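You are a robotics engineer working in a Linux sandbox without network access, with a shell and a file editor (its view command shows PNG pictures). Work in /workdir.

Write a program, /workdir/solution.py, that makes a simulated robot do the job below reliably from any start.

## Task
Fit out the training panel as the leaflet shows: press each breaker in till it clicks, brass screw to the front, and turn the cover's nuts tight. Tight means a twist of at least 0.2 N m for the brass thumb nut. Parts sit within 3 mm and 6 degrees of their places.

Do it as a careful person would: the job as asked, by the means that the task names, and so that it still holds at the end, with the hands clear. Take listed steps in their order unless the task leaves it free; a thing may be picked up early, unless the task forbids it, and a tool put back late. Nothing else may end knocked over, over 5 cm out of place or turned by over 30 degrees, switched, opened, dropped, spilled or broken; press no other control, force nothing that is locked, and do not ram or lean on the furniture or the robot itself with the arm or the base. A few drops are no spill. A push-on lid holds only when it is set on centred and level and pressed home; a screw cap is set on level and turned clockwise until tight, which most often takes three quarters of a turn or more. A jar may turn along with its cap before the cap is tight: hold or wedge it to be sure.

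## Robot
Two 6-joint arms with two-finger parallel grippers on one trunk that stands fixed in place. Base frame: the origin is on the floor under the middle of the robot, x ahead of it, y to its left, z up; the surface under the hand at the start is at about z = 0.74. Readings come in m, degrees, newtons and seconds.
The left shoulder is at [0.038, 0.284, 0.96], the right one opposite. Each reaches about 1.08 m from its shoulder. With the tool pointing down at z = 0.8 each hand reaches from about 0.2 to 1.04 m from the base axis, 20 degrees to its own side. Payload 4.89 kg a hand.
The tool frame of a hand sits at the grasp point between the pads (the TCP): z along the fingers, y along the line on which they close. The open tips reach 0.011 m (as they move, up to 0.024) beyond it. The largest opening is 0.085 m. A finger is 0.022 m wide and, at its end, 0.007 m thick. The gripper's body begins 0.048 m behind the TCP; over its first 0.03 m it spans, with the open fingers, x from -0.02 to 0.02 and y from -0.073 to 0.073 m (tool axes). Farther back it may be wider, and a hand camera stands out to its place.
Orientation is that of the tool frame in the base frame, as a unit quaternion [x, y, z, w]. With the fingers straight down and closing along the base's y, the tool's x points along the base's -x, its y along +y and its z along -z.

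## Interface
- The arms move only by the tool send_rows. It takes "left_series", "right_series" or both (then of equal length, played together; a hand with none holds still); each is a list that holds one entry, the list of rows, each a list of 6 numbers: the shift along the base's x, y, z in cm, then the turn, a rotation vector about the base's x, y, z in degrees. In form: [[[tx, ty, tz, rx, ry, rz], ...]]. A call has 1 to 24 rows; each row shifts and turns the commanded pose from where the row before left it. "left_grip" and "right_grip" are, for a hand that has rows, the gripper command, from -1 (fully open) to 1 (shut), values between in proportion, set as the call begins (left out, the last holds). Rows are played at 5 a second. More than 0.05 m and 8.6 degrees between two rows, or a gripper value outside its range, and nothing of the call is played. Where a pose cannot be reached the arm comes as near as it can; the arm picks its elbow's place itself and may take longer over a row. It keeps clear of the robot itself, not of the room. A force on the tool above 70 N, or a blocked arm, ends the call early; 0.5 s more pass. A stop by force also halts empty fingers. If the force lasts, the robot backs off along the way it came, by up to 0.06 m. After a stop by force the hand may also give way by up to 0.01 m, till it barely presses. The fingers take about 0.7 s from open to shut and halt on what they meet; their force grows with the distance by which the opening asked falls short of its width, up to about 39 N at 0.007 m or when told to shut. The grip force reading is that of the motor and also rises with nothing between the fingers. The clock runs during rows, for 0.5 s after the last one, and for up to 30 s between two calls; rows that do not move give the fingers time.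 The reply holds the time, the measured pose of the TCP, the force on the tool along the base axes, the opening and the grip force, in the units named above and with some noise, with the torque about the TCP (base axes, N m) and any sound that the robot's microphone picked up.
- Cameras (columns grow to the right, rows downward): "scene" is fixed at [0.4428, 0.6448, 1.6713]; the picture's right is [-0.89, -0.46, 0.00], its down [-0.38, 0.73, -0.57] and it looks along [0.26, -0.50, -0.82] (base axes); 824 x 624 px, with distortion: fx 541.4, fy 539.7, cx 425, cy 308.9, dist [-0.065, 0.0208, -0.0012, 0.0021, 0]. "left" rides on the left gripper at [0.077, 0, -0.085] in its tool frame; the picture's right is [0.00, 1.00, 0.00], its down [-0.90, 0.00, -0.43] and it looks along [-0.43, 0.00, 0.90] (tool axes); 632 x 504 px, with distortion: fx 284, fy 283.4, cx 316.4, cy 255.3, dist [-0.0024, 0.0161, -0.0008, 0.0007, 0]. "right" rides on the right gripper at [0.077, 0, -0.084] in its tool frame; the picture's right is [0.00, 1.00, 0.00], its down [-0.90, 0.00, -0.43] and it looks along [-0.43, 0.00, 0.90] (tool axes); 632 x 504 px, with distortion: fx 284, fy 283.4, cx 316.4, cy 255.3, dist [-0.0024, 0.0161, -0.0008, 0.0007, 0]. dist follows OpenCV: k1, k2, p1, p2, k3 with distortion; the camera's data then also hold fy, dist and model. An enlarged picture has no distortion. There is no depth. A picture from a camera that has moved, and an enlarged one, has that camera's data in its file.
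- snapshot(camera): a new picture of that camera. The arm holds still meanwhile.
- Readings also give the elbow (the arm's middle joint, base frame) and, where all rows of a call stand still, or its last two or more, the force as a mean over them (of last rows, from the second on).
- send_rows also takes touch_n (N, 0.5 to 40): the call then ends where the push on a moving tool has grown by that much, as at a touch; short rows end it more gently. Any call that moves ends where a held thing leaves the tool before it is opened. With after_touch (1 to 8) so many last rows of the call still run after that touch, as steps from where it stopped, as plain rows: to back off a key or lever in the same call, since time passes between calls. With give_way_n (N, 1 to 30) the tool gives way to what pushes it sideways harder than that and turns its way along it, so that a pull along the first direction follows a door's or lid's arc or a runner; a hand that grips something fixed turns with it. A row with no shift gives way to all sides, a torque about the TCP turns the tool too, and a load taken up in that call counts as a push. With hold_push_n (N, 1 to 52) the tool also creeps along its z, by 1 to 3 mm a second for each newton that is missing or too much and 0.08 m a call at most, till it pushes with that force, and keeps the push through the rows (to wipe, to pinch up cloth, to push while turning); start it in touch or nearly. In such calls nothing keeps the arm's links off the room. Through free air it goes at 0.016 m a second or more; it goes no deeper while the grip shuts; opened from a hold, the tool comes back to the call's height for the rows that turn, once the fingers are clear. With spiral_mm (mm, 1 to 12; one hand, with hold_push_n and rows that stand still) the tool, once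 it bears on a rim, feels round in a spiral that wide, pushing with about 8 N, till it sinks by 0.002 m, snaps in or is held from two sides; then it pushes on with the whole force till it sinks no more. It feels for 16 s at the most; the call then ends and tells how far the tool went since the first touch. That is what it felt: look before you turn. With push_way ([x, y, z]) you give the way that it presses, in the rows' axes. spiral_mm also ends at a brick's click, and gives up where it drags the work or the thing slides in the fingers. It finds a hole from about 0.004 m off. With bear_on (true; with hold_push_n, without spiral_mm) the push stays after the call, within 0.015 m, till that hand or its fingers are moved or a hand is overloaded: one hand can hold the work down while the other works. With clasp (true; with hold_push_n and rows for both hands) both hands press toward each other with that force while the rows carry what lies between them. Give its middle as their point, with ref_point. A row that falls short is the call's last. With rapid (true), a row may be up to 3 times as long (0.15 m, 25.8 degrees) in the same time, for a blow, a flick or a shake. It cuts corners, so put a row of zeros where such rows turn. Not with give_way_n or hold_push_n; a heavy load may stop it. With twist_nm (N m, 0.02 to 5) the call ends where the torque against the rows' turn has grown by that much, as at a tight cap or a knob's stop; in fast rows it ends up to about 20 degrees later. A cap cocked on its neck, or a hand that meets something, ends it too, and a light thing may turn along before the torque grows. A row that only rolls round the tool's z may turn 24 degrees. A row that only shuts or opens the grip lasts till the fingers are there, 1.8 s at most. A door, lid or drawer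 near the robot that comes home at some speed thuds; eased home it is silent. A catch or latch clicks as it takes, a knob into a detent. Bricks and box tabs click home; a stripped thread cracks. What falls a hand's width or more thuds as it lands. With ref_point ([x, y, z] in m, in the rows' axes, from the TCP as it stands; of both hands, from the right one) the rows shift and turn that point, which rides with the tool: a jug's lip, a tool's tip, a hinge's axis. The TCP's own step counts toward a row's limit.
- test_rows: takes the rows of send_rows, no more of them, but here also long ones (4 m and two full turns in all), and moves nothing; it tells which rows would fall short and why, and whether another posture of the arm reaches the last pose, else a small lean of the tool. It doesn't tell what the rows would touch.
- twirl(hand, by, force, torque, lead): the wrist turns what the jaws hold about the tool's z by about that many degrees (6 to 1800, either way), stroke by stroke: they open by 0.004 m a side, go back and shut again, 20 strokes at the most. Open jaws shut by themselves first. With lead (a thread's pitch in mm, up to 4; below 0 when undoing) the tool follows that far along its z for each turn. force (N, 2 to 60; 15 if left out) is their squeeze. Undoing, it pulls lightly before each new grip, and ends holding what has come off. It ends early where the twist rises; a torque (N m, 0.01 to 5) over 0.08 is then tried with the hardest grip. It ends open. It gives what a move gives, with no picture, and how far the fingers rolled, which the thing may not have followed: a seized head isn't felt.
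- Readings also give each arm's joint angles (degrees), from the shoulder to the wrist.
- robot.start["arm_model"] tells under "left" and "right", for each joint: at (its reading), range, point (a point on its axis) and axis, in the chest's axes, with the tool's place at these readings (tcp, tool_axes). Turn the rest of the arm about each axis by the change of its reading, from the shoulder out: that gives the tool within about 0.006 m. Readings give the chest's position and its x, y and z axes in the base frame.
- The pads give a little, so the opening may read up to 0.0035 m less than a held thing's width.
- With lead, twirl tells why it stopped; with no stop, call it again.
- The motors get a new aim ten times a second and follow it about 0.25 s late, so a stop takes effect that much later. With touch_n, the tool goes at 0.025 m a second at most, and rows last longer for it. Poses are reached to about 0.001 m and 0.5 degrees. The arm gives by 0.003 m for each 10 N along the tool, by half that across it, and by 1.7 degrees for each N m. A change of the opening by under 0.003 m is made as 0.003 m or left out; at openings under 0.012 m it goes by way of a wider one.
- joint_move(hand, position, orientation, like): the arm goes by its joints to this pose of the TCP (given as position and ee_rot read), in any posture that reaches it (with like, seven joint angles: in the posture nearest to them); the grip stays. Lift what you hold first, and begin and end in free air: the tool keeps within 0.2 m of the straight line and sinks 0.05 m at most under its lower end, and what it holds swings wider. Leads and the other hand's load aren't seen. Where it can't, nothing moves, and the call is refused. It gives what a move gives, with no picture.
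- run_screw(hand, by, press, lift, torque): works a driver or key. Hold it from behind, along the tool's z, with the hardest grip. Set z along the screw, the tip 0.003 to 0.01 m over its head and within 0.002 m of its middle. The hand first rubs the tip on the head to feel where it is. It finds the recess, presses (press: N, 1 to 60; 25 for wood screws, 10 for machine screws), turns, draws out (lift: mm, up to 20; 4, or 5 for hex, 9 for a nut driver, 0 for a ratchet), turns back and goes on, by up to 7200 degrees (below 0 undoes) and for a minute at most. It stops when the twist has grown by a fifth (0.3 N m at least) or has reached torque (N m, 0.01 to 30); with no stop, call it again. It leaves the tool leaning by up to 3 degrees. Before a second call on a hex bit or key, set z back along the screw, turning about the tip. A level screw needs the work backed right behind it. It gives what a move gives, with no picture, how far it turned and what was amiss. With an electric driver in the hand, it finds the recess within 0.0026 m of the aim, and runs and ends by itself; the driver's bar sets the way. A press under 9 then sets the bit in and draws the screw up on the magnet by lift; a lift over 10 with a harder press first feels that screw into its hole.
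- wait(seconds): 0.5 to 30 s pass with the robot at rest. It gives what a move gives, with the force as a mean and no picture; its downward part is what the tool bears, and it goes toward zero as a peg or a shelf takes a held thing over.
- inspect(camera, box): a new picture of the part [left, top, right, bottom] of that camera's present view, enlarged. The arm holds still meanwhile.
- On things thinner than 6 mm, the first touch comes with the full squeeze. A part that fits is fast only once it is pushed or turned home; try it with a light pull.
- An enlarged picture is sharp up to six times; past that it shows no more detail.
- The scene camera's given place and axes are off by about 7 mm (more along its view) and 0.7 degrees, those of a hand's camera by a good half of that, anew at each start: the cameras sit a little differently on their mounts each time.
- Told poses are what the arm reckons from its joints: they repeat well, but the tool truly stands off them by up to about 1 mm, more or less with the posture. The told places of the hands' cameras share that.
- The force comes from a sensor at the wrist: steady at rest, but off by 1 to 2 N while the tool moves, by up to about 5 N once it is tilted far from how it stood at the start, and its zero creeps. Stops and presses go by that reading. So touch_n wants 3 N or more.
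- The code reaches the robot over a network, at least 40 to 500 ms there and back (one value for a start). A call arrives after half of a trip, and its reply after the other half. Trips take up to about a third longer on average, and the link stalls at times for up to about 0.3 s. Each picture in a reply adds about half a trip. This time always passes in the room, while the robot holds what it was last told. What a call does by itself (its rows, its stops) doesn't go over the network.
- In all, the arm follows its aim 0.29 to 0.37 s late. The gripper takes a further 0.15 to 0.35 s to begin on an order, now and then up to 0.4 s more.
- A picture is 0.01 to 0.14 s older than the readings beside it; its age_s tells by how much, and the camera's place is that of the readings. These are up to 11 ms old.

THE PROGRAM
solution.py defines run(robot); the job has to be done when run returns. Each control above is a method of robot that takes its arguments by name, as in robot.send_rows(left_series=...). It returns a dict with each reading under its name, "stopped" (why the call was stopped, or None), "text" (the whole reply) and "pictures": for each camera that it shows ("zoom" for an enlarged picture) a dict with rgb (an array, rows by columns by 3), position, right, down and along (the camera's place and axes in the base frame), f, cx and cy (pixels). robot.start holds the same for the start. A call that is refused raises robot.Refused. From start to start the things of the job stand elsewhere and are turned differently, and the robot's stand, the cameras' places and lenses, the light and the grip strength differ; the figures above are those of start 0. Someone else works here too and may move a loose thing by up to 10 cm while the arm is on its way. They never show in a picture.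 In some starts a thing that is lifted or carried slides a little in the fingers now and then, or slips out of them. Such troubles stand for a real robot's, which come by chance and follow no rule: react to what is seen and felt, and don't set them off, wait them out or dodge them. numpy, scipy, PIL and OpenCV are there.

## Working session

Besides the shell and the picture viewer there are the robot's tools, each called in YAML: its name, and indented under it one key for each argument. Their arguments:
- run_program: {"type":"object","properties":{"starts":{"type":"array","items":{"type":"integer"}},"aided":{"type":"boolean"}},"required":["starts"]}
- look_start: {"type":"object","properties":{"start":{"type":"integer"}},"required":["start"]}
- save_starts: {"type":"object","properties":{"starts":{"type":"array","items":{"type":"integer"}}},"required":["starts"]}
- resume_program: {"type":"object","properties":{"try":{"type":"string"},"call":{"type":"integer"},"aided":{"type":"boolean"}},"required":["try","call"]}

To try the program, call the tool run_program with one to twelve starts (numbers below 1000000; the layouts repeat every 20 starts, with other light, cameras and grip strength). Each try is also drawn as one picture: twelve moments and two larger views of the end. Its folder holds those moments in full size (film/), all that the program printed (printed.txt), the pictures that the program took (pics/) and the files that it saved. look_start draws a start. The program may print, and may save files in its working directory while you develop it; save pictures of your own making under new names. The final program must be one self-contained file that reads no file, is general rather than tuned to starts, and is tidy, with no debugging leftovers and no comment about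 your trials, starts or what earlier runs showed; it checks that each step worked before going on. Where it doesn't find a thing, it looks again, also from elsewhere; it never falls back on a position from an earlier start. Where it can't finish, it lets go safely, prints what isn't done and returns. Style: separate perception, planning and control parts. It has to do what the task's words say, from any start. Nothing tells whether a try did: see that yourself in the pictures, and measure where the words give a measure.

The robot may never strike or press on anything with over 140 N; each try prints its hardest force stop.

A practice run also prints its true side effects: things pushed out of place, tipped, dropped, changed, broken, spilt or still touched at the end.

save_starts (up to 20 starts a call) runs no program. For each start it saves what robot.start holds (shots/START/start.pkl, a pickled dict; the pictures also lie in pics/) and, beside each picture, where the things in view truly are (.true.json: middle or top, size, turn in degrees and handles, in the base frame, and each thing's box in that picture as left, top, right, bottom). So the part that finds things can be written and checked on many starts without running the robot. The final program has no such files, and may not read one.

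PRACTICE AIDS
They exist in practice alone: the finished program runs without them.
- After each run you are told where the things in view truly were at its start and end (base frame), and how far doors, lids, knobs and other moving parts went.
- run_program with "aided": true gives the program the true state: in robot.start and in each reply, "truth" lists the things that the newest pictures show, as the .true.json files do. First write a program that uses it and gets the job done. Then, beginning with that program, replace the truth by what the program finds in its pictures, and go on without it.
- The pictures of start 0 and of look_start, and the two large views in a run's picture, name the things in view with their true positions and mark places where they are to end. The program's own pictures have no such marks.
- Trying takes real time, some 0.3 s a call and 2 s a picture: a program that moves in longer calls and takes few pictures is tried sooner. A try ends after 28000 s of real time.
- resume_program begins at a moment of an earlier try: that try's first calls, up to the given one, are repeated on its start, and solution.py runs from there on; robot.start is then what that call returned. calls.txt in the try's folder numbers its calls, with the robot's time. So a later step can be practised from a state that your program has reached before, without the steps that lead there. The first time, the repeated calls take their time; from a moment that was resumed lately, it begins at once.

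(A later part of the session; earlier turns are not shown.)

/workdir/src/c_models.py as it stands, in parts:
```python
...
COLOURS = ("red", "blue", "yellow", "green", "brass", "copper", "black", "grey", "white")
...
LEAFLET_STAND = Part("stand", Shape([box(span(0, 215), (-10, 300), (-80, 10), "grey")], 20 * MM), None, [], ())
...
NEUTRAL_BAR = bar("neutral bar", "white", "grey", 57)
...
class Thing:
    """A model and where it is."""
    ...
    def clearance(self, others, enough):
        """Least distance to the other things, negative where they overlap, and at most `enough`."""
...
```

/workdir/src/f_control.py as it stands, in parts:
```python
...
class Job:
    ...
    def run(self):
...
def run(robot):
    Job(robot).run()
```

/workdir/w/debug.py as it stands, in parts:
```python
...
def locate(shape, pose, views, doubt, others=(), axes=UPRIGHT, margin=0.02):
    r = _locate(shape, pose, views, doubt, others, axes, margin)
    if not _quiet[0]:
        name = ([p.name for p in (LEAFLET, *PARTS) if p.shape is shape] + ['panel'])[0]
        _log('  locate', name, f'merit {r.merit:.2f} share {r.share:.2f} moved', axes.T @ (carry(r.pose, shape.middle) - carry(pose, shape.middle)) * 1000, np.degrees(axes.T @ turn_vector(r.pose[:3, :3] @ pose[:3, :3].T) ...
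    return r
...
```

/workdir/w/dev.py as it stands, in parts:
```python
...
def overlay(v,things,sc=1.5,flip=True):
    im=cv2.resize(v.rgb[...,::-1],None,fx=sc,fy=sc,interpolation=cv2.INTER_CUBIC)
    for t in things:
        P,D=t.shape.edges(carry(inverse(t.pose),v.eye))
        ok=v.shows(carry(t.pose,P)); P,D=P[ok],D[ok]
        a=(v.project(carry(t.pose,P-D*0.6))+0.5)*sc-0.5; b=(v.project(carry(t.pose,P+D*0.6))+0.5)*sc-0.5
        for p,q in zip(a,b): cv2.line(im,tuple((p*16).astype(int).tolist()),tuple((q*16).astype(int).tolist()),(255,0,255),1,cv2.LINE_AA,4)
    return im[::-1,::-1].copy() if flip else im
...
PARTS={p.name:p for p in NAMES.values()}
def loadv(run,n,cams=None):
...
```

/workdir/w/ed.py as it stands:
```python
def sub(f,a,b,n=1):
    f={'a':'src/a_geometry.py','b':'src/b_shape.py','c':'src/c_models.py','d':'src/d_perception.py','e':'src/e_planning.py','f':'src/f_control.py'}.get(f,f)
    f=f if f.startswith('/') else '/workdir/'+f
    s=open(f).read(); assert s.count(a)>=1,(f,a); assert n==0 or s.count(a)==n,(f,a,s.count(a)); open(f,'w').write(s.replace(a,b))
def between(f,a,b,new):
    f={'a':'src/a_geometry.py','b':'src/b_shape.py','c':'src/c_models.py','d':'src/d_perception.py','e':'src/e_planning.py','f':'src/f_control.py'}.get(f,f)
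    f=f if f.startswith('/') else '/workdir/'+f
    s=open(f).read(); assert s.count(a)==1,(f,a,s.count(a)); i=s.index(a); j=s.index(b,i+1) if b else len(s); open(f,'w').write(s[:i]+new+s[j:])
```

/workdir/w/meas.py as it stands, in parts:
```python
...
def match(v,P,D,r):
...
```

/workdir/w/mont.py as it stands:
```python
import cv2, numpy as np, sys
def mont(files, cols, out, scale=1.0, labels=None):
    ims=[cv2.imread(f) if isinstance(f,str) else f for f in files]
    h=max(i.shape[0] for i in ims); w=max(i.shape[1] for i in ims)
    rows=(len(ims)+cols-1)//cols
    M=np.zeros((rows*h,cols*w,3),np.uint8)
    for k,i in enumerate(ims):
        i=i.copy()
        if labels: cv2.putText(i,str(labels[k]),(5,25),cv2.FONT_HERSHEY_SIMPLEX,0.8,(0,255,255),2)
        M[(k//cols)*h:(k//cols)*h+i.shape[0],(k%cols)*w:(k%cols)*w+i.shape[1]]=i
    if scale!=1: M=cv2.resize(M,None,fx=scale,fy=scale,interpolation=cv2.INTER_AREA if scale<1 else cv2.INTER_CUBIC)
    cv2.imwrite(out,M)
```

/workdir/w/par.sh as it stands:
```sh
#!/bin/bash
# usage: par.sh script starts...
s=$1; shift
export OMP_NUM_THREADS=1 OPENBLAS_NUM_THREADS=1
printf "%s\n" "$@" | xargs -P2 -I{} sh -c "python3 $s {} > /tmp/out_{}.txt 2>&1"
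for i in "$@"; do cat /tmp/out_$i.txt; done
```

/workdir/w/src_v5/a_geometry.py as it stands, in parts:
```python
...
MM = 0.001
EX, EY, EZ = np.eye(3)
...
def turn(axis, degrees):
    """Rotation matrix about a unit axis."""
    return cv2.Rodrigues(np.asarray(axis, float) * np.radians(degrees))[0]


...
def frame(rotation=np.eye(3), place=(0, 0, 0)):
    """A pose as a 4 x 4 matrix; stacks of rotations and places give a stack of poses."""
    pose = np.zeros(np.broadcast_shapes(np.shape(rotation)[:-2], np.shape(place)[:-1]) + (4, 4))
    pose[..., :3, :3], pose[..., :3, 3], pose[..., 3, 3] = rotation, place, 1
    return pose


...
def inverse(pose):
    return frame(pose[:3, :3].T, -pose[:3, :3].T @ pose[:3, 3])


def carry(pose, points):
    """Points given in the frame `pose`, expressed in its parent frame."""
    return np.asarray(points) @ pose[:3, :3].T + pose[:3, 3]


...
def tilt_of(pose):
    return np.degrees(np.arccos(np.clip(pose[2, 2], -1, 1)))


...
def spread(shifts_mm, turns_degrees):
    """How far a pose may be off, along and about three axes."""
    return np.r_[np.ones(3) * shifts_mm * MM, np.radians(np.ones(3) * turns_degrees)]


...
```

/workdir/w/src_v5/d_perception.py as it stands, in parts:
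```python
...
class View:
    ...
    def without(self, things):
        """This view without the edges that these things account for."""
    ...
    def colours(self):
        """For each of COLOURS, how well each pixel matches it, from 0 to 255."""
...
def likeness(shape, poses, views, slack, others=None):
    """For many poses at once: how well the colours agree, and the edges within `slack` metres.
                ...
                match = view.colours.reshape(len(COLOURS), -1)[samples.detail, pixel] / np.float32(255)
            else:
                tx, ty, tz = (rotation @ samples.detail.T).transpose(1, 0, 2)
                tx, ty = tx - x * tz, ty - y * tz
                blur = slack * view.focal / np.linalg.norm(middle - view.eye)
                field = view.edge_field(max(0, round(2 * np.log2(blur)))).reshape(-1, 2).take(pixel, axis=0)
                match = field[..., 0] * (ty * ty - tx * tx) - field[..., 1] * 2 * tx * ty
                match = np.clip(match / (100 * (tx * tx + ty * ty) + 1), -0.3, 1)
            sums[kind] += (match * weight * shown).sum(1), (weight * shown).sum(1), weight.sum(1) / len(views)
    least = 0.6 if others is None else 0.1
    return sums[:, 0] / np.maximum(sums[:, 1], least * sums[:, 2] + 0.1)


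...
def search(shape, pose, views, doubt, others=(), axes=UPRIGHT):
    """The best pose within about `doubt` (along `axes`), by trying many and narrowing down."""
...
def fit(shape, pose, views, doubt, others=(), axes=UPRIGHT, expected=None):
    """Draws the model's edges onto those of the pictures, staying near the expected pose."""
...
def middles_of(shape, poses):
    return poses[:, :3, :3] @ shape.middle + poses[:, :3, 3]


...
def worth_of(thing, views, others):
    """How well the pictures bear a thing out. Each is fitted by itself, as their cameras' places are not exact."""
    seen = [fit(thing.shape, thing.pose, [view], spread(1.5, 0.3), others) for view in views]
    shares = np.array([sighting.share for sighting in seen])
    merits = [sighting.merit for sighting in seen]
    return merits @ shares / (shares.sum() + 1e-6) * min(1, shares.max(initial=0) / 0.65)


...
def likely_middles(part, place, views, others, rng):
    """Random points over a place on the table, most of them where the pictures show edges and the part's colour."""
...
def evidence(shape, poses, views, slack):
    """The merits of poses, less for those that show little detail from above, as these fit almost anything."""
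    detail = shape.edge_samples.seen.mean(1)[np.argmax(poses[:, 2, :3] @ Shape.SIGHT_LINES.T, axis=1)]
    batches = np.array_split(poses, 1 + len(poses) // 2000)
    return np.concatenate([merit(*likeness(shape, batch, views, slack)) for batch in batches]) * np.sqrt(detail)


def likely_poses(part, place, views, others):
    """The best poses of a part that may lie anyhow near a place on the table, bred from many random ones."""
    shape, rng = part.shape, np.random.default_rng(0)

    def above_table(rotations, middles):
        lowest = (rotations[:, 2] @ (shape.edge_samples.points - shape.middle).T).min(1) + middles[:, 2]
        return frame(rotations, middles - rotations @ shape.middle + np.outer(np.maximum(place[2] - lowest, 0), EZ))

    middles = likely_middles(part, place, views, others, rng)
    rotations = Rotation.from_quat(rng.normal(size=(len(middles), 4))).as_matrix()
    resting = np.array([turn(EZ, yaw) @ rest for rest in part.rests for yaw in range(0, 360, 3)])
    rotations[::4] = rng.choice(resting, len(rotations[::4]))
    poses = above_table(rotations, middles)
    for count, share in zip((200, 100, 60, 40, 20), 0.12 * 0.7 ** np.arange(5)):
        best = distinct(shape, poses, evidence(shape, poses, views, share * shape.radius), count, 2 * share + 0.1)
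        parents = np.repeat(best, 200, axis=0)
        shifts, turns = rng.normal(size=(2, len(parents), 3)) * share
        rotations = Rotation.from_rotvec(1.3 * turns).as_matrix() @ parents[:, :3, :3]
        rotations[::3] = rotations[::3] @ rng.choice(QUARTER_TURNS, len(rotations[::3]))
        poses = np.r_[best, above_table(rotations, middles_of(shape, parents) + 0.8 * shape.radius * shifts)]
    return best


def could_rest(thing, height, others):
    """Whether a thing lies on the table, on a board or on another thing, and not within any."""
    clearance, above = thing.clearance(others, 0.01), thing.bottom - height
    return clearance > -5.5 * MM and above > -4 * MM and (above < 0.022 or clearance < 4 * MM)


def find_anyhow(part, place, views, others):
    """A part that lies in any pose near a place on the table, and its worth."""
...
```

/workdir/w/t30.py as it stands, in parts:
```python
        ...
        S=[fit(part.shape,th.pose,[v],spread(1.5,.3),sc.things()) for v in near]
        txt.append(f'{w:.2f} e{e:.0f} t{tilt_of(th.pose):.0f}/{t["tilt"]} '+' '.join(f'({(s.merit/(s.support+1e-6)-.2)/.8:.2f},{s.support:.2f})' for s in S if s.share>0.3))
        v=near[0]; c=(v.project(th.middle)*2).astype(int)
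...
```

View /workdir/w/o.png

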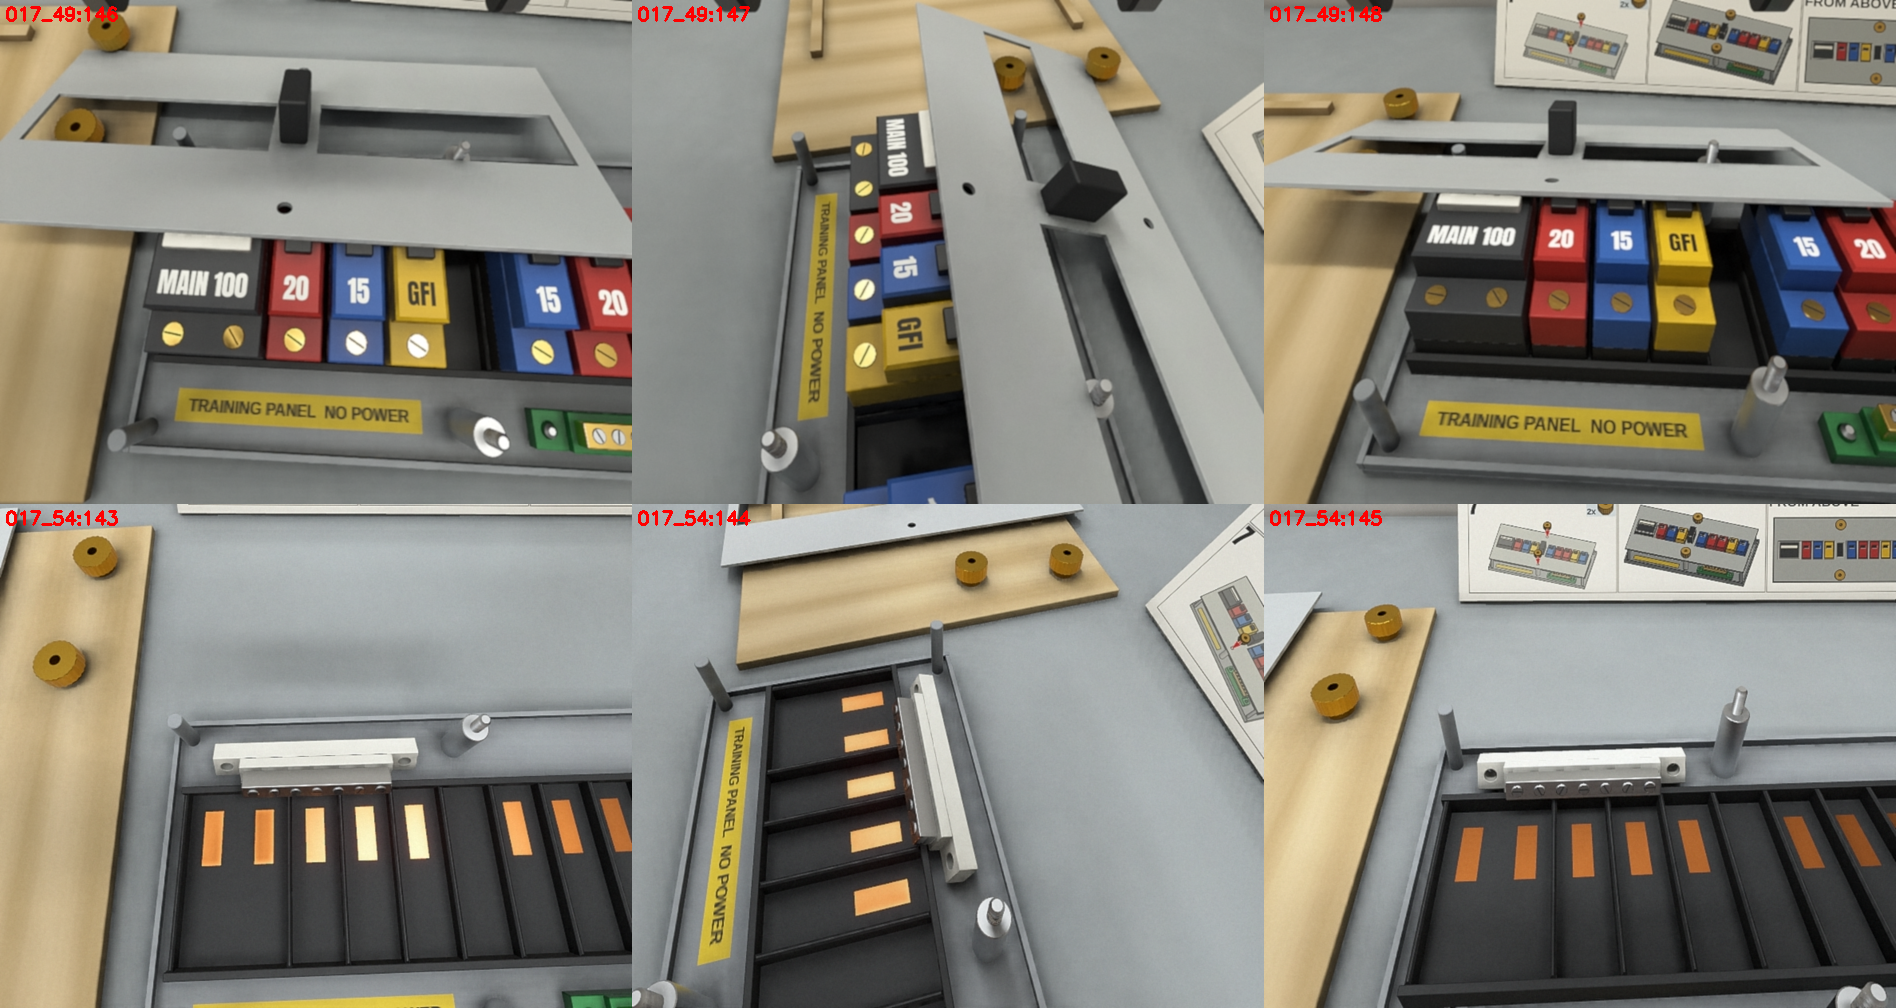

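```bash
cd /workdir; for s in 56 41 45 46; do echo == $s; grep -E "MISHAP|anyhow|relay|DROP|MOVE None" runs/017_start$s/log.txt | grep -v "on purpose" | sed 's/array//g; s/breaker/b/; s/[(),]//g; s/  */ /g' | cut -c1-150; done; grep -E "MISHAP|anyhow|relay|DROP|MOVE None" runs/017_start49/log.txt | grep -v "on purpose" | sed 's/array//g; s/breaker/b/; s/[(),]//g; s/  */ /g' | cut -c1-150 | head -18; cat w/t38.py
```

```text
== 56
 58 158.2 DROP neutral bar 103
 87 202.7 anyhow neutral bar 17s [747.5 150.3 740.4] [31 32 33 34] 0.81 [750.3 148. 771.6] 'panel' [-166.3 13.2 31.2] 'tilt' 18
 115 288.1 MISHAP 'the ground bar slipped from the grip'
 144 336.7 anyhow ground bar 14s [678.8 -14.7 740.4] [48 49 50 51] 0.89 [713.3 -4.2 769.5] 'panel' [-13.4 -20.3 28.8] 'tilt' 90
 144 336.7 MOVE 'left' 'ground bar' [713.3 -4.2 769.5] 'tilt' 90 'grip' 25.5 'lean' 0 'relay' [573.8 -70.8 748.4]
 153 385.2 MISHAP 'the ground bar slipped from the grip'
 180 430.1 anyhow ground bar 15s [713.1 -4.3 740.4] [61 62 63 64] 0.9 [714. -10.4 769.9] 'panel' [ -7.2 -19.5 29.2] 'tilt' 90
 180 430.1 MOVE 'left' 'ground bar' [714. -10.4 769.9] 'tilt' 90 'grip' 66 'lean' 30 'relay' [580. -60. 740.4]
 214 534.8 MOVE 'right' 'main b' [ 837.6 -296.8 775.1] 'tilt' 90 'grip' 42 'lean' 0 'relay' [ 526. -100. 766.9]
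 230 573.8 MOVE 'right' 'main b' [561. -99.6 765.8] 'tilt' 90 'grip' 42 'lean' 45 'relay' [560. 0. 740.4]
 254 624.9 DROP main b 16
 282 668.5 anyhow main b 18s [723.7 101.8 740.4] [84 85 86 87] 0.73 [731.7 108. 789.5] 'panel' [-126.4 -4.8 49.3] 'tilt' 11
 368 872.9 DROP blue b 42
 397 921.4 anyhow blue b 17s [737.4 -89.4 740.4] [113 114 115 116] 0.81 [ 731. -131.4 773.9] 'panel' [113.3 -0. 33.2] 'tilt' 90
 397 921.4 MOVE 'right' 'blue b' [ 731. -131.4 773.9] 'tilt' 90 'grip' 42 'lean' 45 'relay' [560. -80. 740.4]
 459 1078.2 DROP red b 98
 488 1125.9 anyhow red b 19s [ 713.4 -199.1 740.4] [136 137 138 139] 0.82 [ 717. -264.6 761. ] 'panel' [246.8 -11.3 20. ] 'tilt' 90
 497 1176.4 DROP yellow b 67
 526 1222.1 anyhow yellow b 16s [ 742.3 -192.3 740.4] [149 150 151 152] 0.85 [ 741. -223.9 772.6] 'panel' [205.5 11.9 31.7] 'tilt' 41
 563 1327.8 MOVE 'right' 'red b' [ 715.4 -270.5 757. ] 'tilt' 90 'grip' 42 'lean' 45 'relay' [ 560. -160. 740.4]
 587 1384.5 MISHAP 'the red b slipped from the grip'
 615 1432.1 anyhow red b 17s [ 733.2 -102.7 740.4] [172 173 174 175] 0.77 [ 715.1 -101.4 794.8] 'panel' [ 83.7 -17.2 53.7] 'tilt' 21
== 41
 74 209.4 MISHAP 'the fingers did not close on the ground bar'
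 102 260.1 anyhow ground bar 18s [650. 338.2 740.4] [35 36 37 38] 0.79 [664.2 391. 761.3] 'panel' [-274.3 14.3 20.8] 'tilt' 0
 168 441.4 DROP blue b 14
 196 492.1 anyhow blue b 14s [679.1 159.6 740.4] [60 61 62 63] 0.73 [677.8 170.7 793.3] 'panel' [-54.5 0.4 52.8] 'tilt' 15
 226 583.6 anyhow yellow b 17s [ 633.2 -206.6 740.4] [69 70 71 72] 0.8 [ 633.2 -206.4 783.2] 'panel' [314.3 -90.9 42.4] 'tilt' 0
 234 620.3 MISHAP 'the yellow b slipped from the grip'
 260 668.8 anyhow yellow b 21s [ 633. -206. 740.4] [82 83 84 85] 0.79 [ 631.6 -201.6 783.3] 'panel' [309.3 -91.9 42.5] 'tilt' 0
 338 883.8 MOVE 'right' 'blue b' [ 640.5 -316.8 758.7] 'tilt' 90 'grip' 42 'lean' 45 'relay' [540. -20. 740.4]
 341 893.0 MOVE 'right' 'blue b' [ 641.8 -317.2 760.4] 'tilt' 90 'grip' 42 'lean' 45 'relay' [540. -20. 740.4]
 376 973.1 MOVE 'right' 'blue b' [ 744.2 -256.5 758.8] 'tilt' 90 'grip' 42 'lean' 45 'relay' [540. -20. 740.4]
 402 1037.2 DROP blue b 33
 431 1093.8 anyhow blue b 18s [667.8 -24.8 740.4] [120 121 122 123] 0.7 [673.2 -33.4 796.6] 'panel' [146.5 -30. 55.8] 'tilt' 3
 480 1233.5 DROP thumb nut 0
 509 1287.3 anyhow thumb nut 17s [745.5 123.8 740.4] [141 142 143 144] 0.9 [745.7 124.2 814.6] 'panel' [ 0.2 62. 74.7] 'tilt' 0
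== 45
 58 177.6 DROP neutral bar 33
 88 230.9 anyhow neutral bar 18s [614.7 -81. 740.5] [31 32 33 34] 0.47 [741.8 -28. 799.6] 'panel' [-169.1 -59.1 59.1] 'tilt' 120
 96 276.0 anyhow neutral bar 11s [ 741.5 -283.2 740.5] [35 36 37 38] None
 104 302.0 anyhow neutral bar 12s [614.7 -81. 740.5] [39 40 41 42] 0.31 [736. 20.1 815.1] 'panel' [-148.3 -102.7 74.6] 'tilt' 60
 112 328.7 anyhow neutral bar 14s [482.2 -3. 740.5] [43 44 45 46] 0.76 [615.1 -80. 774.5] 'panel' [-65.5 30.6 34. ] 'tilt' 0
 158 438.3 MISHAP 'the main b slipped from the grip'
 184 485.1 anyhow main b 17s [ 659.9 -232.2 740.5] [64 65 66 67] 0.77 [ 659. -232.1 782. ] 'panel' [-155.2 160.9 41.2] 'tilt' 0
 192 530.2 anyhow blue b 22s [ 659.5 -310.7 740.5] [68 69 70 71] 0.76 [ 659.3 -311.1 782.6] 'panel' [-180.7 235.7 41.8] 'tilt' 0
 201 572.2 DROP main b 105
 230 621.8 anyhow main b 19s [ 669.5 -174.1 740.5] [81 82 83 84] 0.73 [ 610.3 -226.4 774.5] 'panel' [-107.2 171.1 33.7] 'tilt' 90
 230 621.8 MOVE 'right' 'main b' [ 610.3 -226.4 774.5] 'tilt' 90 'grip' 76 'lean' 60 'relay' [ 400. -194. 767.]
 246 693.3 MOVE 'right' 'main b' [ 400.7 -159.7 766.3] 'tilt' 90 'grip' 42 'lean' 45 'relay' [620. 120. 740.5]
 271 756.2 MISHAP 'the main b slipped from the grip'
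 295 798.3 anyhow main b 17s [619.5 117.5 740.5] [97 98 99 100] 0.77 [617.4 123.3 773.8] 'panel' [ -2.5 -162.7 33. ] 'tilt' 0
 323 891.6 MISHAP 'the red b slipped from the grip'
 349 936.9 anyhow red b 19s [ 533.2 -215.3 740.5] [114 115 116 117] 0.78 [ 531.4 -215.1 783.1] 'panel' [-29.6 185.4 42.5] 'tilt' 0
 359 992.1 DROP red b 107
 389 1045.7 anyhow red b 20s [ 580.6 -145.4 740.5] [127 128 129 130] 0.69 [ 618.6 -145.3 770.1] 'panel' [-90.1 91.5 29.5] 'tilt' 49
 397 1090.8 anyhow blue b 19s [ 658.8 -367.3 740.5] [131 132 133 134] 0.69 [ 658.8 -367. 782.6] 'panel' [-198.8 288.7 42. ] 'tilt' 0
 397 1090.8 MOVE 'right' 'red b' [ 618.6 -145.3 770.1] 'tilt' 49 'grip' 42 'lean' 19 'relay' [680. 100. 740.5]
 502 1350.6 DROP red b 11
 531 1402.1 anyhow red b 16s [517.4 -3.9 740.5] [163 164 165 166] 0.72 [505.3 -10.9 792.8] 'panel' [60.3 0.5 52.5] 'tilt' 14
 589 1563.5 MOVE 'right' 'blue b' [ 518.7 -437.5 758.4] 'tilt' 90 'grip' 42 'lean' 45 'relay' [ 400. -220. 740.5]
 653 1723.0 DROP thumb nut 61
 683 1778.9 anyhow thumb nut 18s [562.1 -31.2 740.5] [198 199 200 201] 0.86 [561.1 -30.1 839. ] 'panel' [ 1.9 0.4 98.6] 'tilt' 0
 713 2023.5 DROP thumb nut 87
 742 2073.2 anyhow thumb nut 16s [628.3 103.4 740.5] [215 216 217 218] 0.87 [628.3 103.3 750.8] 'panel' [ -20.1 -147. 10.6] 'tilt' 0
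== 46
 58 157.2 DROP neutral bar 110
 87 200.9 anyhow neutral bar 22s [657.2 123.2 740.6] [31 32 33 34] 0.73 [595.5 73.6 747.8] 'panel' [-39.1 134.8 7.2] 'tilt' 90
 105 263.9 MOVE 'left' 'neutral bar' [595.5 73.6 747.8] 'tilt' 90 'grip' 25.5 'lean' 0 'relay' [560. 147.5 748.6]
 119 300.9 MOVE 'left' 'neutral bar' [560.7 160.2 748.8] 'tilt' 90 'grip' 82 'lean' 30 'relay' [560. 100. 740.6]
 141 351.0 MISHAP 'the fingers did not close on the neutral bar'
 168 391.6 anyhow neutral bar 14s [560.3 100.2 740.6] [52 53 54 55] 0.64 [612.5 183.7 752.8] 'panel' [ 71.3 151. 11.6] 'tilt' 0
 234 567.3 DROP blue b 1
 262 609.9 anyhow blue b 20s [719.6 12.8 740.6] [77 78 79 80] 0.75 [735.8 66.5 773.8] 'panel' [-4.7 -1.3 33.2] 'tilt' 90
 262 609.9 MOVE 'left' 'blue b' [735.8 66.5 773.8] 'tilt' 90 'grip' 76 'lean' 30 'relay' [560. 100. 740.6]
 285 684.7 MISHAP 'the blue b slipped from the grip'
 311 723.0 anyhow blue b 20s [559.9 99.1 740.6] [92 93 94 95] 0.7 [599. 49.6 751.6] 'panel' [-60.8 124.6 10.9] 'tilt' 90
 347 828.1 DROP yellow b 64
 376 875.0 anyhow yellow b 18s [718.7 -17.4 740.6] [110 111 112 113] 0.85 [788.5 -99.8 770.6] 'panel' [-148.6 -100.1 30. ] 'tilt' 151
 376 875.0 MOVE 'right' 'yellow b' [788.5 -99.8 770.6] 'tilt' 151 'grip' 42 'lean' 9 'relay' [540. -86. 753.1]
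 382 918.3 MISHAP 'the right hand met something on its way'
 411 965.4 anyhow yellow b 17s [787.1 -99.3 740.6] [123 124 125 126] 0.82 [787.6 -99.6 771.2] 'panel' [-148.7 -99.2 30.5] 'tilt' 152
 411 965.4 MOVE 'right' 'yellow b' [787.6 -99.6 771.2] 'tilt' 152 'grip' 76 'lean' 9 'relay' [540. -86. 753.1]
 414 1003.6 MOVE 'right' 'yellow b' [786.7 -99.6 770.2] 'tilt' 153 'grip' 76 'lean' 9 'relay' [540. -86. 753.1]
 416 1005.8 MOVE 'right' 'yellow b' [787. -99.7 770.3] 'tilt' 153 'grip' 76 'lean' 9 'relay' [540. -86. 753.1]
 431 1036.4 MOVE 'right' 'yellow b' [ 825.5 -408.1 757.4] 'tilt' 90 'grip' 42 'lean' 30 'relay' [ 520. -240. 740.6]
 484 1158.0 MOVE 'right' 'blue b' [ 724.8 -417.9 760.5] 'tilt' 90 'grip' 42 'lean' 45 'relay' [ 500. -240. 740.6]
 522 1251.7 MOVE 'right' 'red b' [ 671.7 -264.8 781.7] 'tilt' 0 'grip' 25.0 'lean' 0 'relay' [480. 0. 740.6]
 558 1329.8 MOVE 'right' 'yellow b' [ 540. -120.5 751.9] 'tilt' 90 'grip' 42 'lean' 45 'relay' [580. 160. 740.6]
 561 1339.0 MOVE 'right' 'yellow b' [ 540.3 -119.7 751. ] 'tilt' 90 'grip' 42 'lean' 45 'relay' [580. 160. 740.6]
 588 1396.3 DROP yellow b 105
 617 1440.7 anyhow yellow b 19s [662. 170.5 740.6] [165 166 167 168] 0.71 [671.6 154.4 764.9] 'panel' [60.5 85.8 24.1] 'tilt' 73
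 617 1440.7 MOVE 'left' 'yellow b' [671.6 154.4 764.9] 'tilt' 73 'grip' 42 'lean' 32 'relay' [634. 180. 753.1]
 619 1474.6 MOVE 'left' 'yellow b' [671.6 154. 762.7] 'tilt' 72 'grip' 42 'lean' 33 'relay' [634. 180. 753.1]
 625 1484.9 MISHAP 'the fingers did not close on the yellow b'
 654 1529.8 anyhow yellow b 20s [671.8 154.1 740.6] [179 180 181 182] 0.73 [661.1 156.1 761.2] 'panel' [59.1 96.3 20.4] 'tilt' 73
 654 1529.8 MOVE 'right' 'yellow b' [661.1 156.1 761.2] 'tilt' 73 'grip' 42 'lean' 13 'relay' [600. 180. 740.6]
 662 1578.3 MISHAP 'the yellow b slipped from the grip'
 686 1616.3 anyhow yellow b 19s [660. 156.4 740.6] [191 192 193 194] 0.68 [665.9 155.9 762.5] 'panel' [60.3 91.7 21.6] 'tilt' 70
 686 1616.3 MOVE 'left' 'yellow b' [665.9 155.9 762.5] 'tilt' 70 'grip' 42 'lean' 25 'relay' [600. 180. 740.6]
 719 1715.1 MOVE 'right' 'blue b' [598.6 49.6 751.5] 'tilt' 90 'grip' 42 'lean' 15 'relay' [609.4 177. 753.1]
 722 1724.7 MOVE 'right' 'blue b' [598.5 50.4 749.6] 'tilt' 90 'grip' 42 'lean' 30 'relay' [609.4 143. 753.1]
 729 1735.4 MISHAP 'the fingers did not close on the blue b'
 756 1777.2 anyhow blue b 19s [598.9 49.4 740.6] [211 212 213 214] 0.79 [599. 49. 751.8] 'panel' [-61.6 124.5 11.2] 'tilt' 90
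 756 1777.2 MOVE 'right' 'blue b' [599. 49. 751.8] 'tilt' 90 'grip' 42 'lean' 15 'relay' [609.4 177. 753.1]
 759 1814.6 MOVE 'left' 'blue b' [598.6 48.9 749.4] 'tilt' 90 'grip' 42 'lean' 0 'relay' [550.6 143. 753.1]
 775 1855.8 MOVE 'left' 'blue b' [579.7 159.9 751.8] 'tilt' 90 'grip' 42 'lean' 45 'relay' [600. 180. 740.6]
 857 2184.3 DROP thumb nut 66
 886 2230.7 anyhow thumb nut 17s [801.9 119.3 740.6] [241 242 243 244] 0.88 [812.5 120.6 809.1] 'panel' [ 69.3 -59. 68.4] 'tilt' 0
 76 225.1 DROP ground bar 90
 105 280.1 anyhow ground bar 18s [617.4 92.2 740.7] [35 36 37 38] 0.74 [670.3 114.7 769.3] 'panel' [-32.1 1.5 28.6] 'tilt' 95
 105 280.1 MOVE 'left' 'ground bar' [670.3 114.7 769.3] 'tilt' 95 'grip' 66 'lean' 5 'relay' [510.8 73.8 748.7]
 120 345.4 MOVE 'left' 'ground bar' [501.2 79.5 748.4] 'tilt' 90 'grip' 66 'lean' 30 'relay' [480. 140. 740.7]
 164 453.5 DROP main b 67
 192 506.4 anyhow main b 14s [688. 146.6 740.7] [56 57 58 59] 0.69 [684.7 151.9 795.5] 'panel' [-69.2 14.5 54.8] 'tilt' 0
 295 789.7 DROP red b 0
 323 843.6 anyhow red b 17s [665.3 27.3 740.7] [89 90 91 92] 0.78 [664.7 27.2 785.4] 'panel' [56.2 -0.1 44.8] 'tilt' 0
 372 992.0 MOVE 'left' 'red b' [ 619.9 -147.5 761.5] 'tilt' 90 'grip' 76 'lean' 30 'relay' [ 500. -100. 740.7]
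 417 1111.4 DROP cover 77
 446 1195.1 anyhow cover 15s [680. 160.1 740.7] [118 119 120 121] 0.27 [768.7 39.2 896.7] 'panel' [ 40. 103.4 155.7] 'tilt' 50
 454 1241.9 anyhow cover 15s [680. 160.1 740.7] [122 123 124 125] 0.29 [765.4 16.3 898.6] 'panel' [ 63. 101.1 157.6] 'tilt' 51
 463 1278.5 anyhow cover 16s [663.6 -1.4 740.7] [126 127 128 129] 0.28 [786.3 121.1 890.1] 'panel' [-42.5 117.6 149.1] 'tilt' 53
 472 1316.3 anyhow cover 17s [670.6 168.4 740.7] [130 131 132 133] 0.15 [753.4 1.7 905.7] 'panel' [ 78.2 89.6 164.7] 'tilt' 49
 472 1316.3 MOVE None
 472 1316.3 MOVE None
 472 1316.3 MISHAP 'no way is seen to bring the cover'
 498 1411.1 anyhow cover 15s [680. 160.1 740.7] [142 143 144 145] 0.19 [775.2 83.8 903.5] 'panel' [ -4.7 108.1 163.1] 'tilt' 54
from dev import *
import dev
dev.DETAIL=float(os.environ.get('D',0.5))
def cases(R):
    lines=open(f'/workdir/runs/{R}/log.txt').read().split('\n')
    for i,l in enumerate(lines):
        if ' DROP ' not in l: continue
        name=l.split('DROP ')[1].split(' [')[0]; ns=[]
        for k,m in enumerate(lines[i:]):
            if ' view ' in m: ns.append(int(m.split()[-1]))
            if 'detect' in m: break
        if len(ns)>=4: yield PARTS[name],ns[-2:]
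REAL={'013_start43':[(BREAKERS[1],(50,51))],'013_start47':[(MAIN,(53,54)),(MAIN,(39,40)),(NEUTRAL_BAR,(53,54)),(NUT,(53,54))],'013_start52':[(BREAKERS[1],(80,81)),(BREAKERS[0],(80,81)),(MAIN,(80,81))]}
for R in sys.argv[1:]:
    cams=None if R in REAL else prepared(R)[1]; ims=[]
    for part,ns in REAL.get(R) or cases(R):
        V=[loadv(R,n,cams) for n in ns]; T=V[-1].things
        point=V[0].on_plane(np.array([[316,252.]]),0.76)[0]; point[2]=T[0].pose[2,3]; t=time.time()
        res=find_anyhow(part,point,V,T+[Thing(LEAFLET_STAND,T[1].pose)])
        if not res: print(R[-2:],ns,part.name,'none'); continue
        th,w,lk=res[0]; far=[r for r in res if np.linalg.norm(r[0].middle-th.middle)>0.006 or abs(tilt_of(r[0].pose)-tilt_of(th.pose))>20]
        print(R[-2:],ns,part.name,f'{time.time()-t:.0f}s {w:.2f} {lk:.2f}',(th.middle*1000).round(),round(tilt_of(th.pose)),'| other',far and f'{far[0][1]:.2f} {far[0][2]:.2f} t{tilt_of(far[0][0].pose):.0f}')
        u,v=V[0].project(th.middle).astype(int).clip(0,(631,503)); im=np.pad(overlay(V[0],[th],1.2,False),((300,300),(300,300),(0,0)))
        u,v=int(u*1.2),int(v*1.2); ims.append(im[v+180:v+420,u+180:u+420][::-1,::-1])
    cv2.imwrite(f'o_{R}.png',np.hstack((ims+[ims[0]*0]*8)[:8]))
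```

```bash
cd /workdir/w; cat > cases.py <<'EOF'
from dev import *
def anyhow_cases(R):
    """(part, place, view numbers, logged worth, logged middle) of each logged search"""
    out=[]
    for l in open(f'/workdir/runs/{R}/log.txt'):
        m=re.search(r'anyhow (.*) \d+s \[([^\]]*)\] \[([^\]]*)\] (.*)',l)
        if m:
            r=re.match(r'\(([\d.]+), array\(\[([^\]]*)\]',m[4])
            out.append((PARTS[m[1]],np.array(m[2].split(),float)/1000,[int(x) for x in m[3].split(',')],r and float(r[1]),r and np.array(r[2].split(','),float)/1000))
    return out
def case_views(R,ns):
    V=[loadv(R,n) for n in ns]; T=V[-1].things
    return V,T+[Thing(LEAFLET_STAND,T[1].pose)]
EOF
cat > t42.py <<'EOF'
from cases import *
R='017_start54'; V,O=case_views(R,[143,144,145,146]); P=O[0].pose; best=[]
for a in (55,65,75,85):
  for z in (18,22,26):
    rot=P[:3,:3]@turn(EX,a); pose=frame(rot,carry(P,np.array([-83,49,z])*MM)-rot@NEUTRAL_BAR.shape.middle)
    f=locate(NEUTRAL_BAR.shape,pose,V,spread(3,5),O); best.append((f.merit,f.pose))
m,pose=max(best,key=lambda b:b[0]); th=Thing(NEUTRAL_BAR,pose); print(m,th.middle,tilt_of(pose),worth_of(th,V,O),could_rest(th,P[2,3],O),th.clearance(O,0.01))
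pickle.dump(pose,open('k/bar54.pkl','wb'))
bare=[v.without(O) for v in V]; S=NEUTRAL_BAR.shape
for v,b in zip(V,bare): f=fit(S,pose,[v],spread(1.5,0.3),O); print(f[1:],likeness(S,f.pose[None],[v],MM,O).T,likeness(S,pose[None],[b],1.2*MM).T,likeness(S,pose[None],[b],7*MM).T)
for share in 0.12*0.7**np.arange(5): print(share*S.radius*1000,evidence(S,pose[None],bare,share*S.radius))
place=np.array([805.4,154.6,740.6])/1000
L=likely_poses(NEUTRAL_BAR,place,bare,O); print(evidence(S,np.array(L),bare,1.7*MM)); print(carry(inverse(P),middles_of(S,np.array(L)))[:8]*1000)
M=likely_middles(NEUTRAL_BAR,place,bare,O,np.random.default_rng(0)); print((np.linalg.norm(M-th.middle,axis=1)<0.01).mean())
ims=[overlay(v,[th],1) for v in V[:2]]+[overlay(V[2],[Thing(NEUTRAL_BAR,p) for p in L[:3]],1)]
ims+=[cv2.cvtColor(np.uint8(np.clip(np.linalg.norm(b.edges,axis=2)*255,0,255))[::-1,::-1].copy(),cv2.COLOR_GRAY2BGR) for b in bare[:1]]+[cv2.cvtColor(b.colours[COLOURS.index('white')][::-1,::-1].copy(),cv2.COLOR_GRAY2BGR) for b in bare[:2]]
ims=[cv2.resize(i,(632,504)) for i in ims]
cv2.imwrite('o.png',np.vstack([np.hstack(ims[k:k+3]) for k in range(0,len(ims),3)]))
EOF
python3 t42.py
```

```text
0.5986737552297748 [0.795 0.151 0.764] 69.0118303539286 0.6167642608734503 True -0.0005257859094558405
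(np.float64(0.5843175869044387), np.float64(0.7698209789421995), np.float64(1.0)) [[0.699 0.41 ]] [[0.699 0.418]] [[0.699 0.451]]
(np.float64(0.6078319532617737), np.float64(0.7529159382624607), np.float64(0.9966101694915255)) [[0.759 0.476]] [[0.736 0.411]] [[0.736 0.605]]
(np.float64(0.6197563941385336), np.float64(0.8213582711414286), np.float64(0.9893617021276596)) [[0.693 0.471]] [[0.687 0.376]] [[0.687 0.399]]
(np.float64(0.6554162166239029), np.float64(0.7583823686366463), np.float64(0.9931972789115646)) [[0.83  0.471]] [[0.846 0.404]] [[0.846 0.516]]
7.06804074691141 [0.321]
4.947628522837986 [0.301]
3.46333996598659 [0.291]
2.424337976190613 [0.29]
1.6970365833334289 [0.279]
[0.487 0.458 0.45  0.448 0.447 0.437 0.435 0.434 0.421 0.43  0.411 0.423 0.416 0.413 0.413 0.399 0.397 0.396 0.387 0.386]
[[-43.219 163.125 121.971]
 [-44.904 184.283 100.965]
 [-59.043 176.386 109.836]
 [-37.661 180.201 108.244]
 [-41.08  179.533 107.822]
 [-35.089 168.971 120.59 ]
 [-56.513 178.609 110.934]
 [-43.96  168.    115.353]]
0.00984
```

View /workdir/w/o.png

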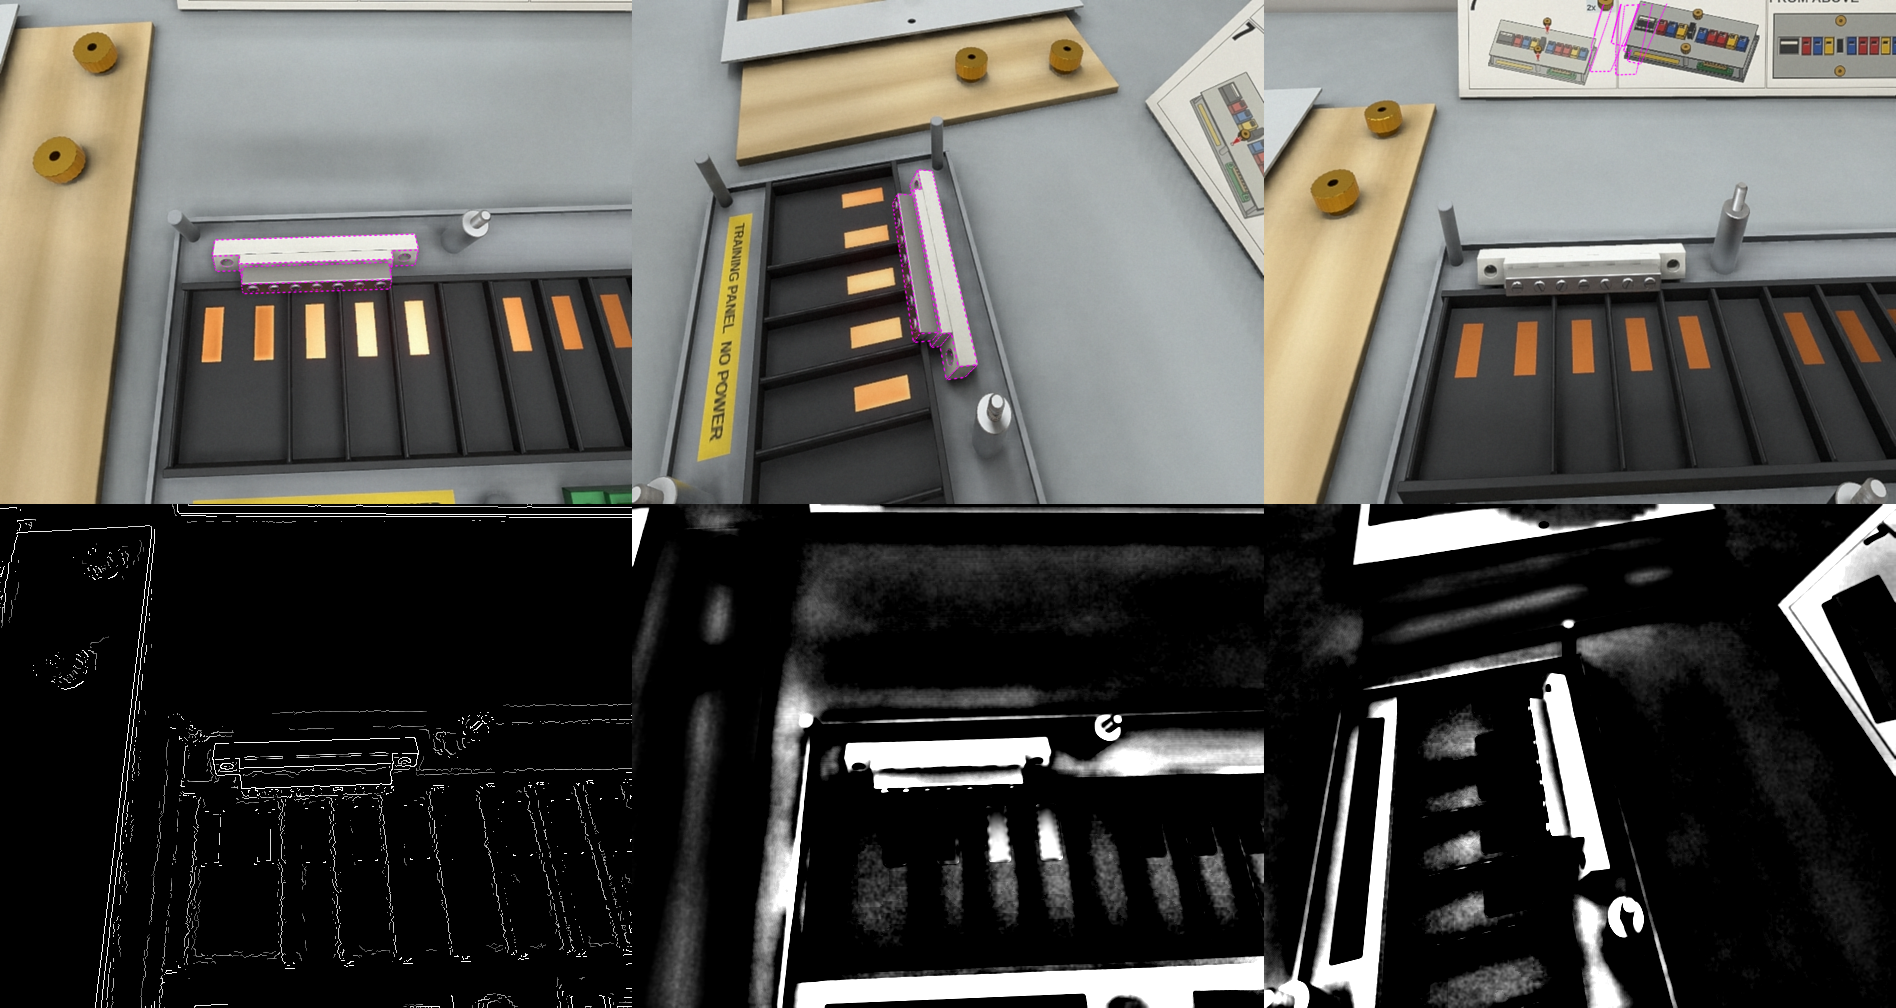

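```bash
cd /workdir/w; cat > t43.py <<'EOF'
# recall of find_anyhow over the logged searches; args: run[:name filter]
from cases import *
TRUE={('017_start54','neutral bar'):(795,151,764),('017_start49','cover'):(758,170,800),('017_start45','neutral bar'):(615.1,-80,774.5)}
for a in sys.argv[1:]:
    R,*flt=a.split(':'); R=R.replace('_','_start'); seen=set()
    for part,place,ns,w0,m0 in anyhow_cases(R):
        if flt and not re.search(flt[0],part.name): continue
        true=TRUE.get((R,part.name)); true=np.array(true)/1000 if true else (m0 if w0 and w0>0.6 else None)
        near=true is not None and np.abs(true-place)[:2].max()<0.13
        key=(part.name,near,*np.round(place[:2]/0.03))
        if key in seen and not (near and len(flt)>1): continue
        seen.add(key); V,O=case_views(R,ns); t=time.time(); th,w=find_anyhow(part,place,V,O)
        e=th and true is not None and np.linalg.norm(th.middle-true)*1000
        print(a[:6],ns[0],part.name[:7],'near' if near else 'far ',f'{time.time()-t:.0f}s was {w0} now {w:.2f}',th and f'e{e:.0f} t{tilt_of(th.pose):.0f}', '' if (near and th and e<5 and w>0.5) or (not near and (w<0.5 or (th and true is not None and e<5))) else '<<<<',flush=True)
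EOF
python3 - <<'EOF'
from ed import *
sub('d',"""(weight * shown).sum(1), weight.sum(1) / len(views)
    least = 0.6 if others is None else 0.1
""","""(weight * shown).sum(1), weight.sum(1)
    least = 0.6 if others is None else 0.1 / len(views)
""")
sub('d',"""    rotations[::4] = rng.choice(resting, len(rotations[::4]))
""","""    tips = rng.normal(size=(len(middles) // 3, 3)) * 0.35
    rotations[::3] = rng.choice(resting, len(tips))
    rotations[1::3] = Rotation.from_rotvec(tips).as_matrix() @ rotations[::3]
""")
EOF
./par.sh t43.py 017_54:neutral 017_49:cover 017_45:neutral 017_46:neutral 017_56:neutral
```

```text
017_54 31 neutral near 16s was None now 0.51 e3 t90 
017_54 39 neutral far  17s was None now 0.31 e721 t94 
017_54 47 neutral far  19s was 0.36 now 0.40 e59 t70 
017_54 51 neutral near 19s was 0.42 now 0.39 e18 t70 <<<<
017_54 71 neutral far  18s was 0.23 now 0.22 e274 t85 
017_54 107 neutral far  20s was 0.24 now 0.24 e278 t82 
017_54 139 neutral far  17s was 0.18 now 0.26 e686 t76 
017_54 166 neutral far  17s was 0.25 now 0.25 e280 t85 
017_54 191 neutral far  18s was 0.25 now 0.25 e280 t85 
017_49 118 cover near 20s was 0.27 now 0.79 e0 t26 
017_49 126 cover far  21s was 0.28 now 0.86 e1 t26 
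017_49 130 cover near 21s was 0.15 now 0.80 e1 t26 
017_45 31 neutral near 17s was 0.47 now 0.38 e129 t58 <<<<
017_45 35 neutral far  15s was None now 0.00 None 
017_45 43 neutral far  19s was 0.76 now 0.76 e0 t0 
017_46 31 neutral near 19s was 0.73 now 0.73 e0 t90 
017_46 52 neutral near 17s was 0.64 now 0.64 e0 t0 
017_56 31 neutral near 18s was 0.81 now 0.81 e0 t18 
```

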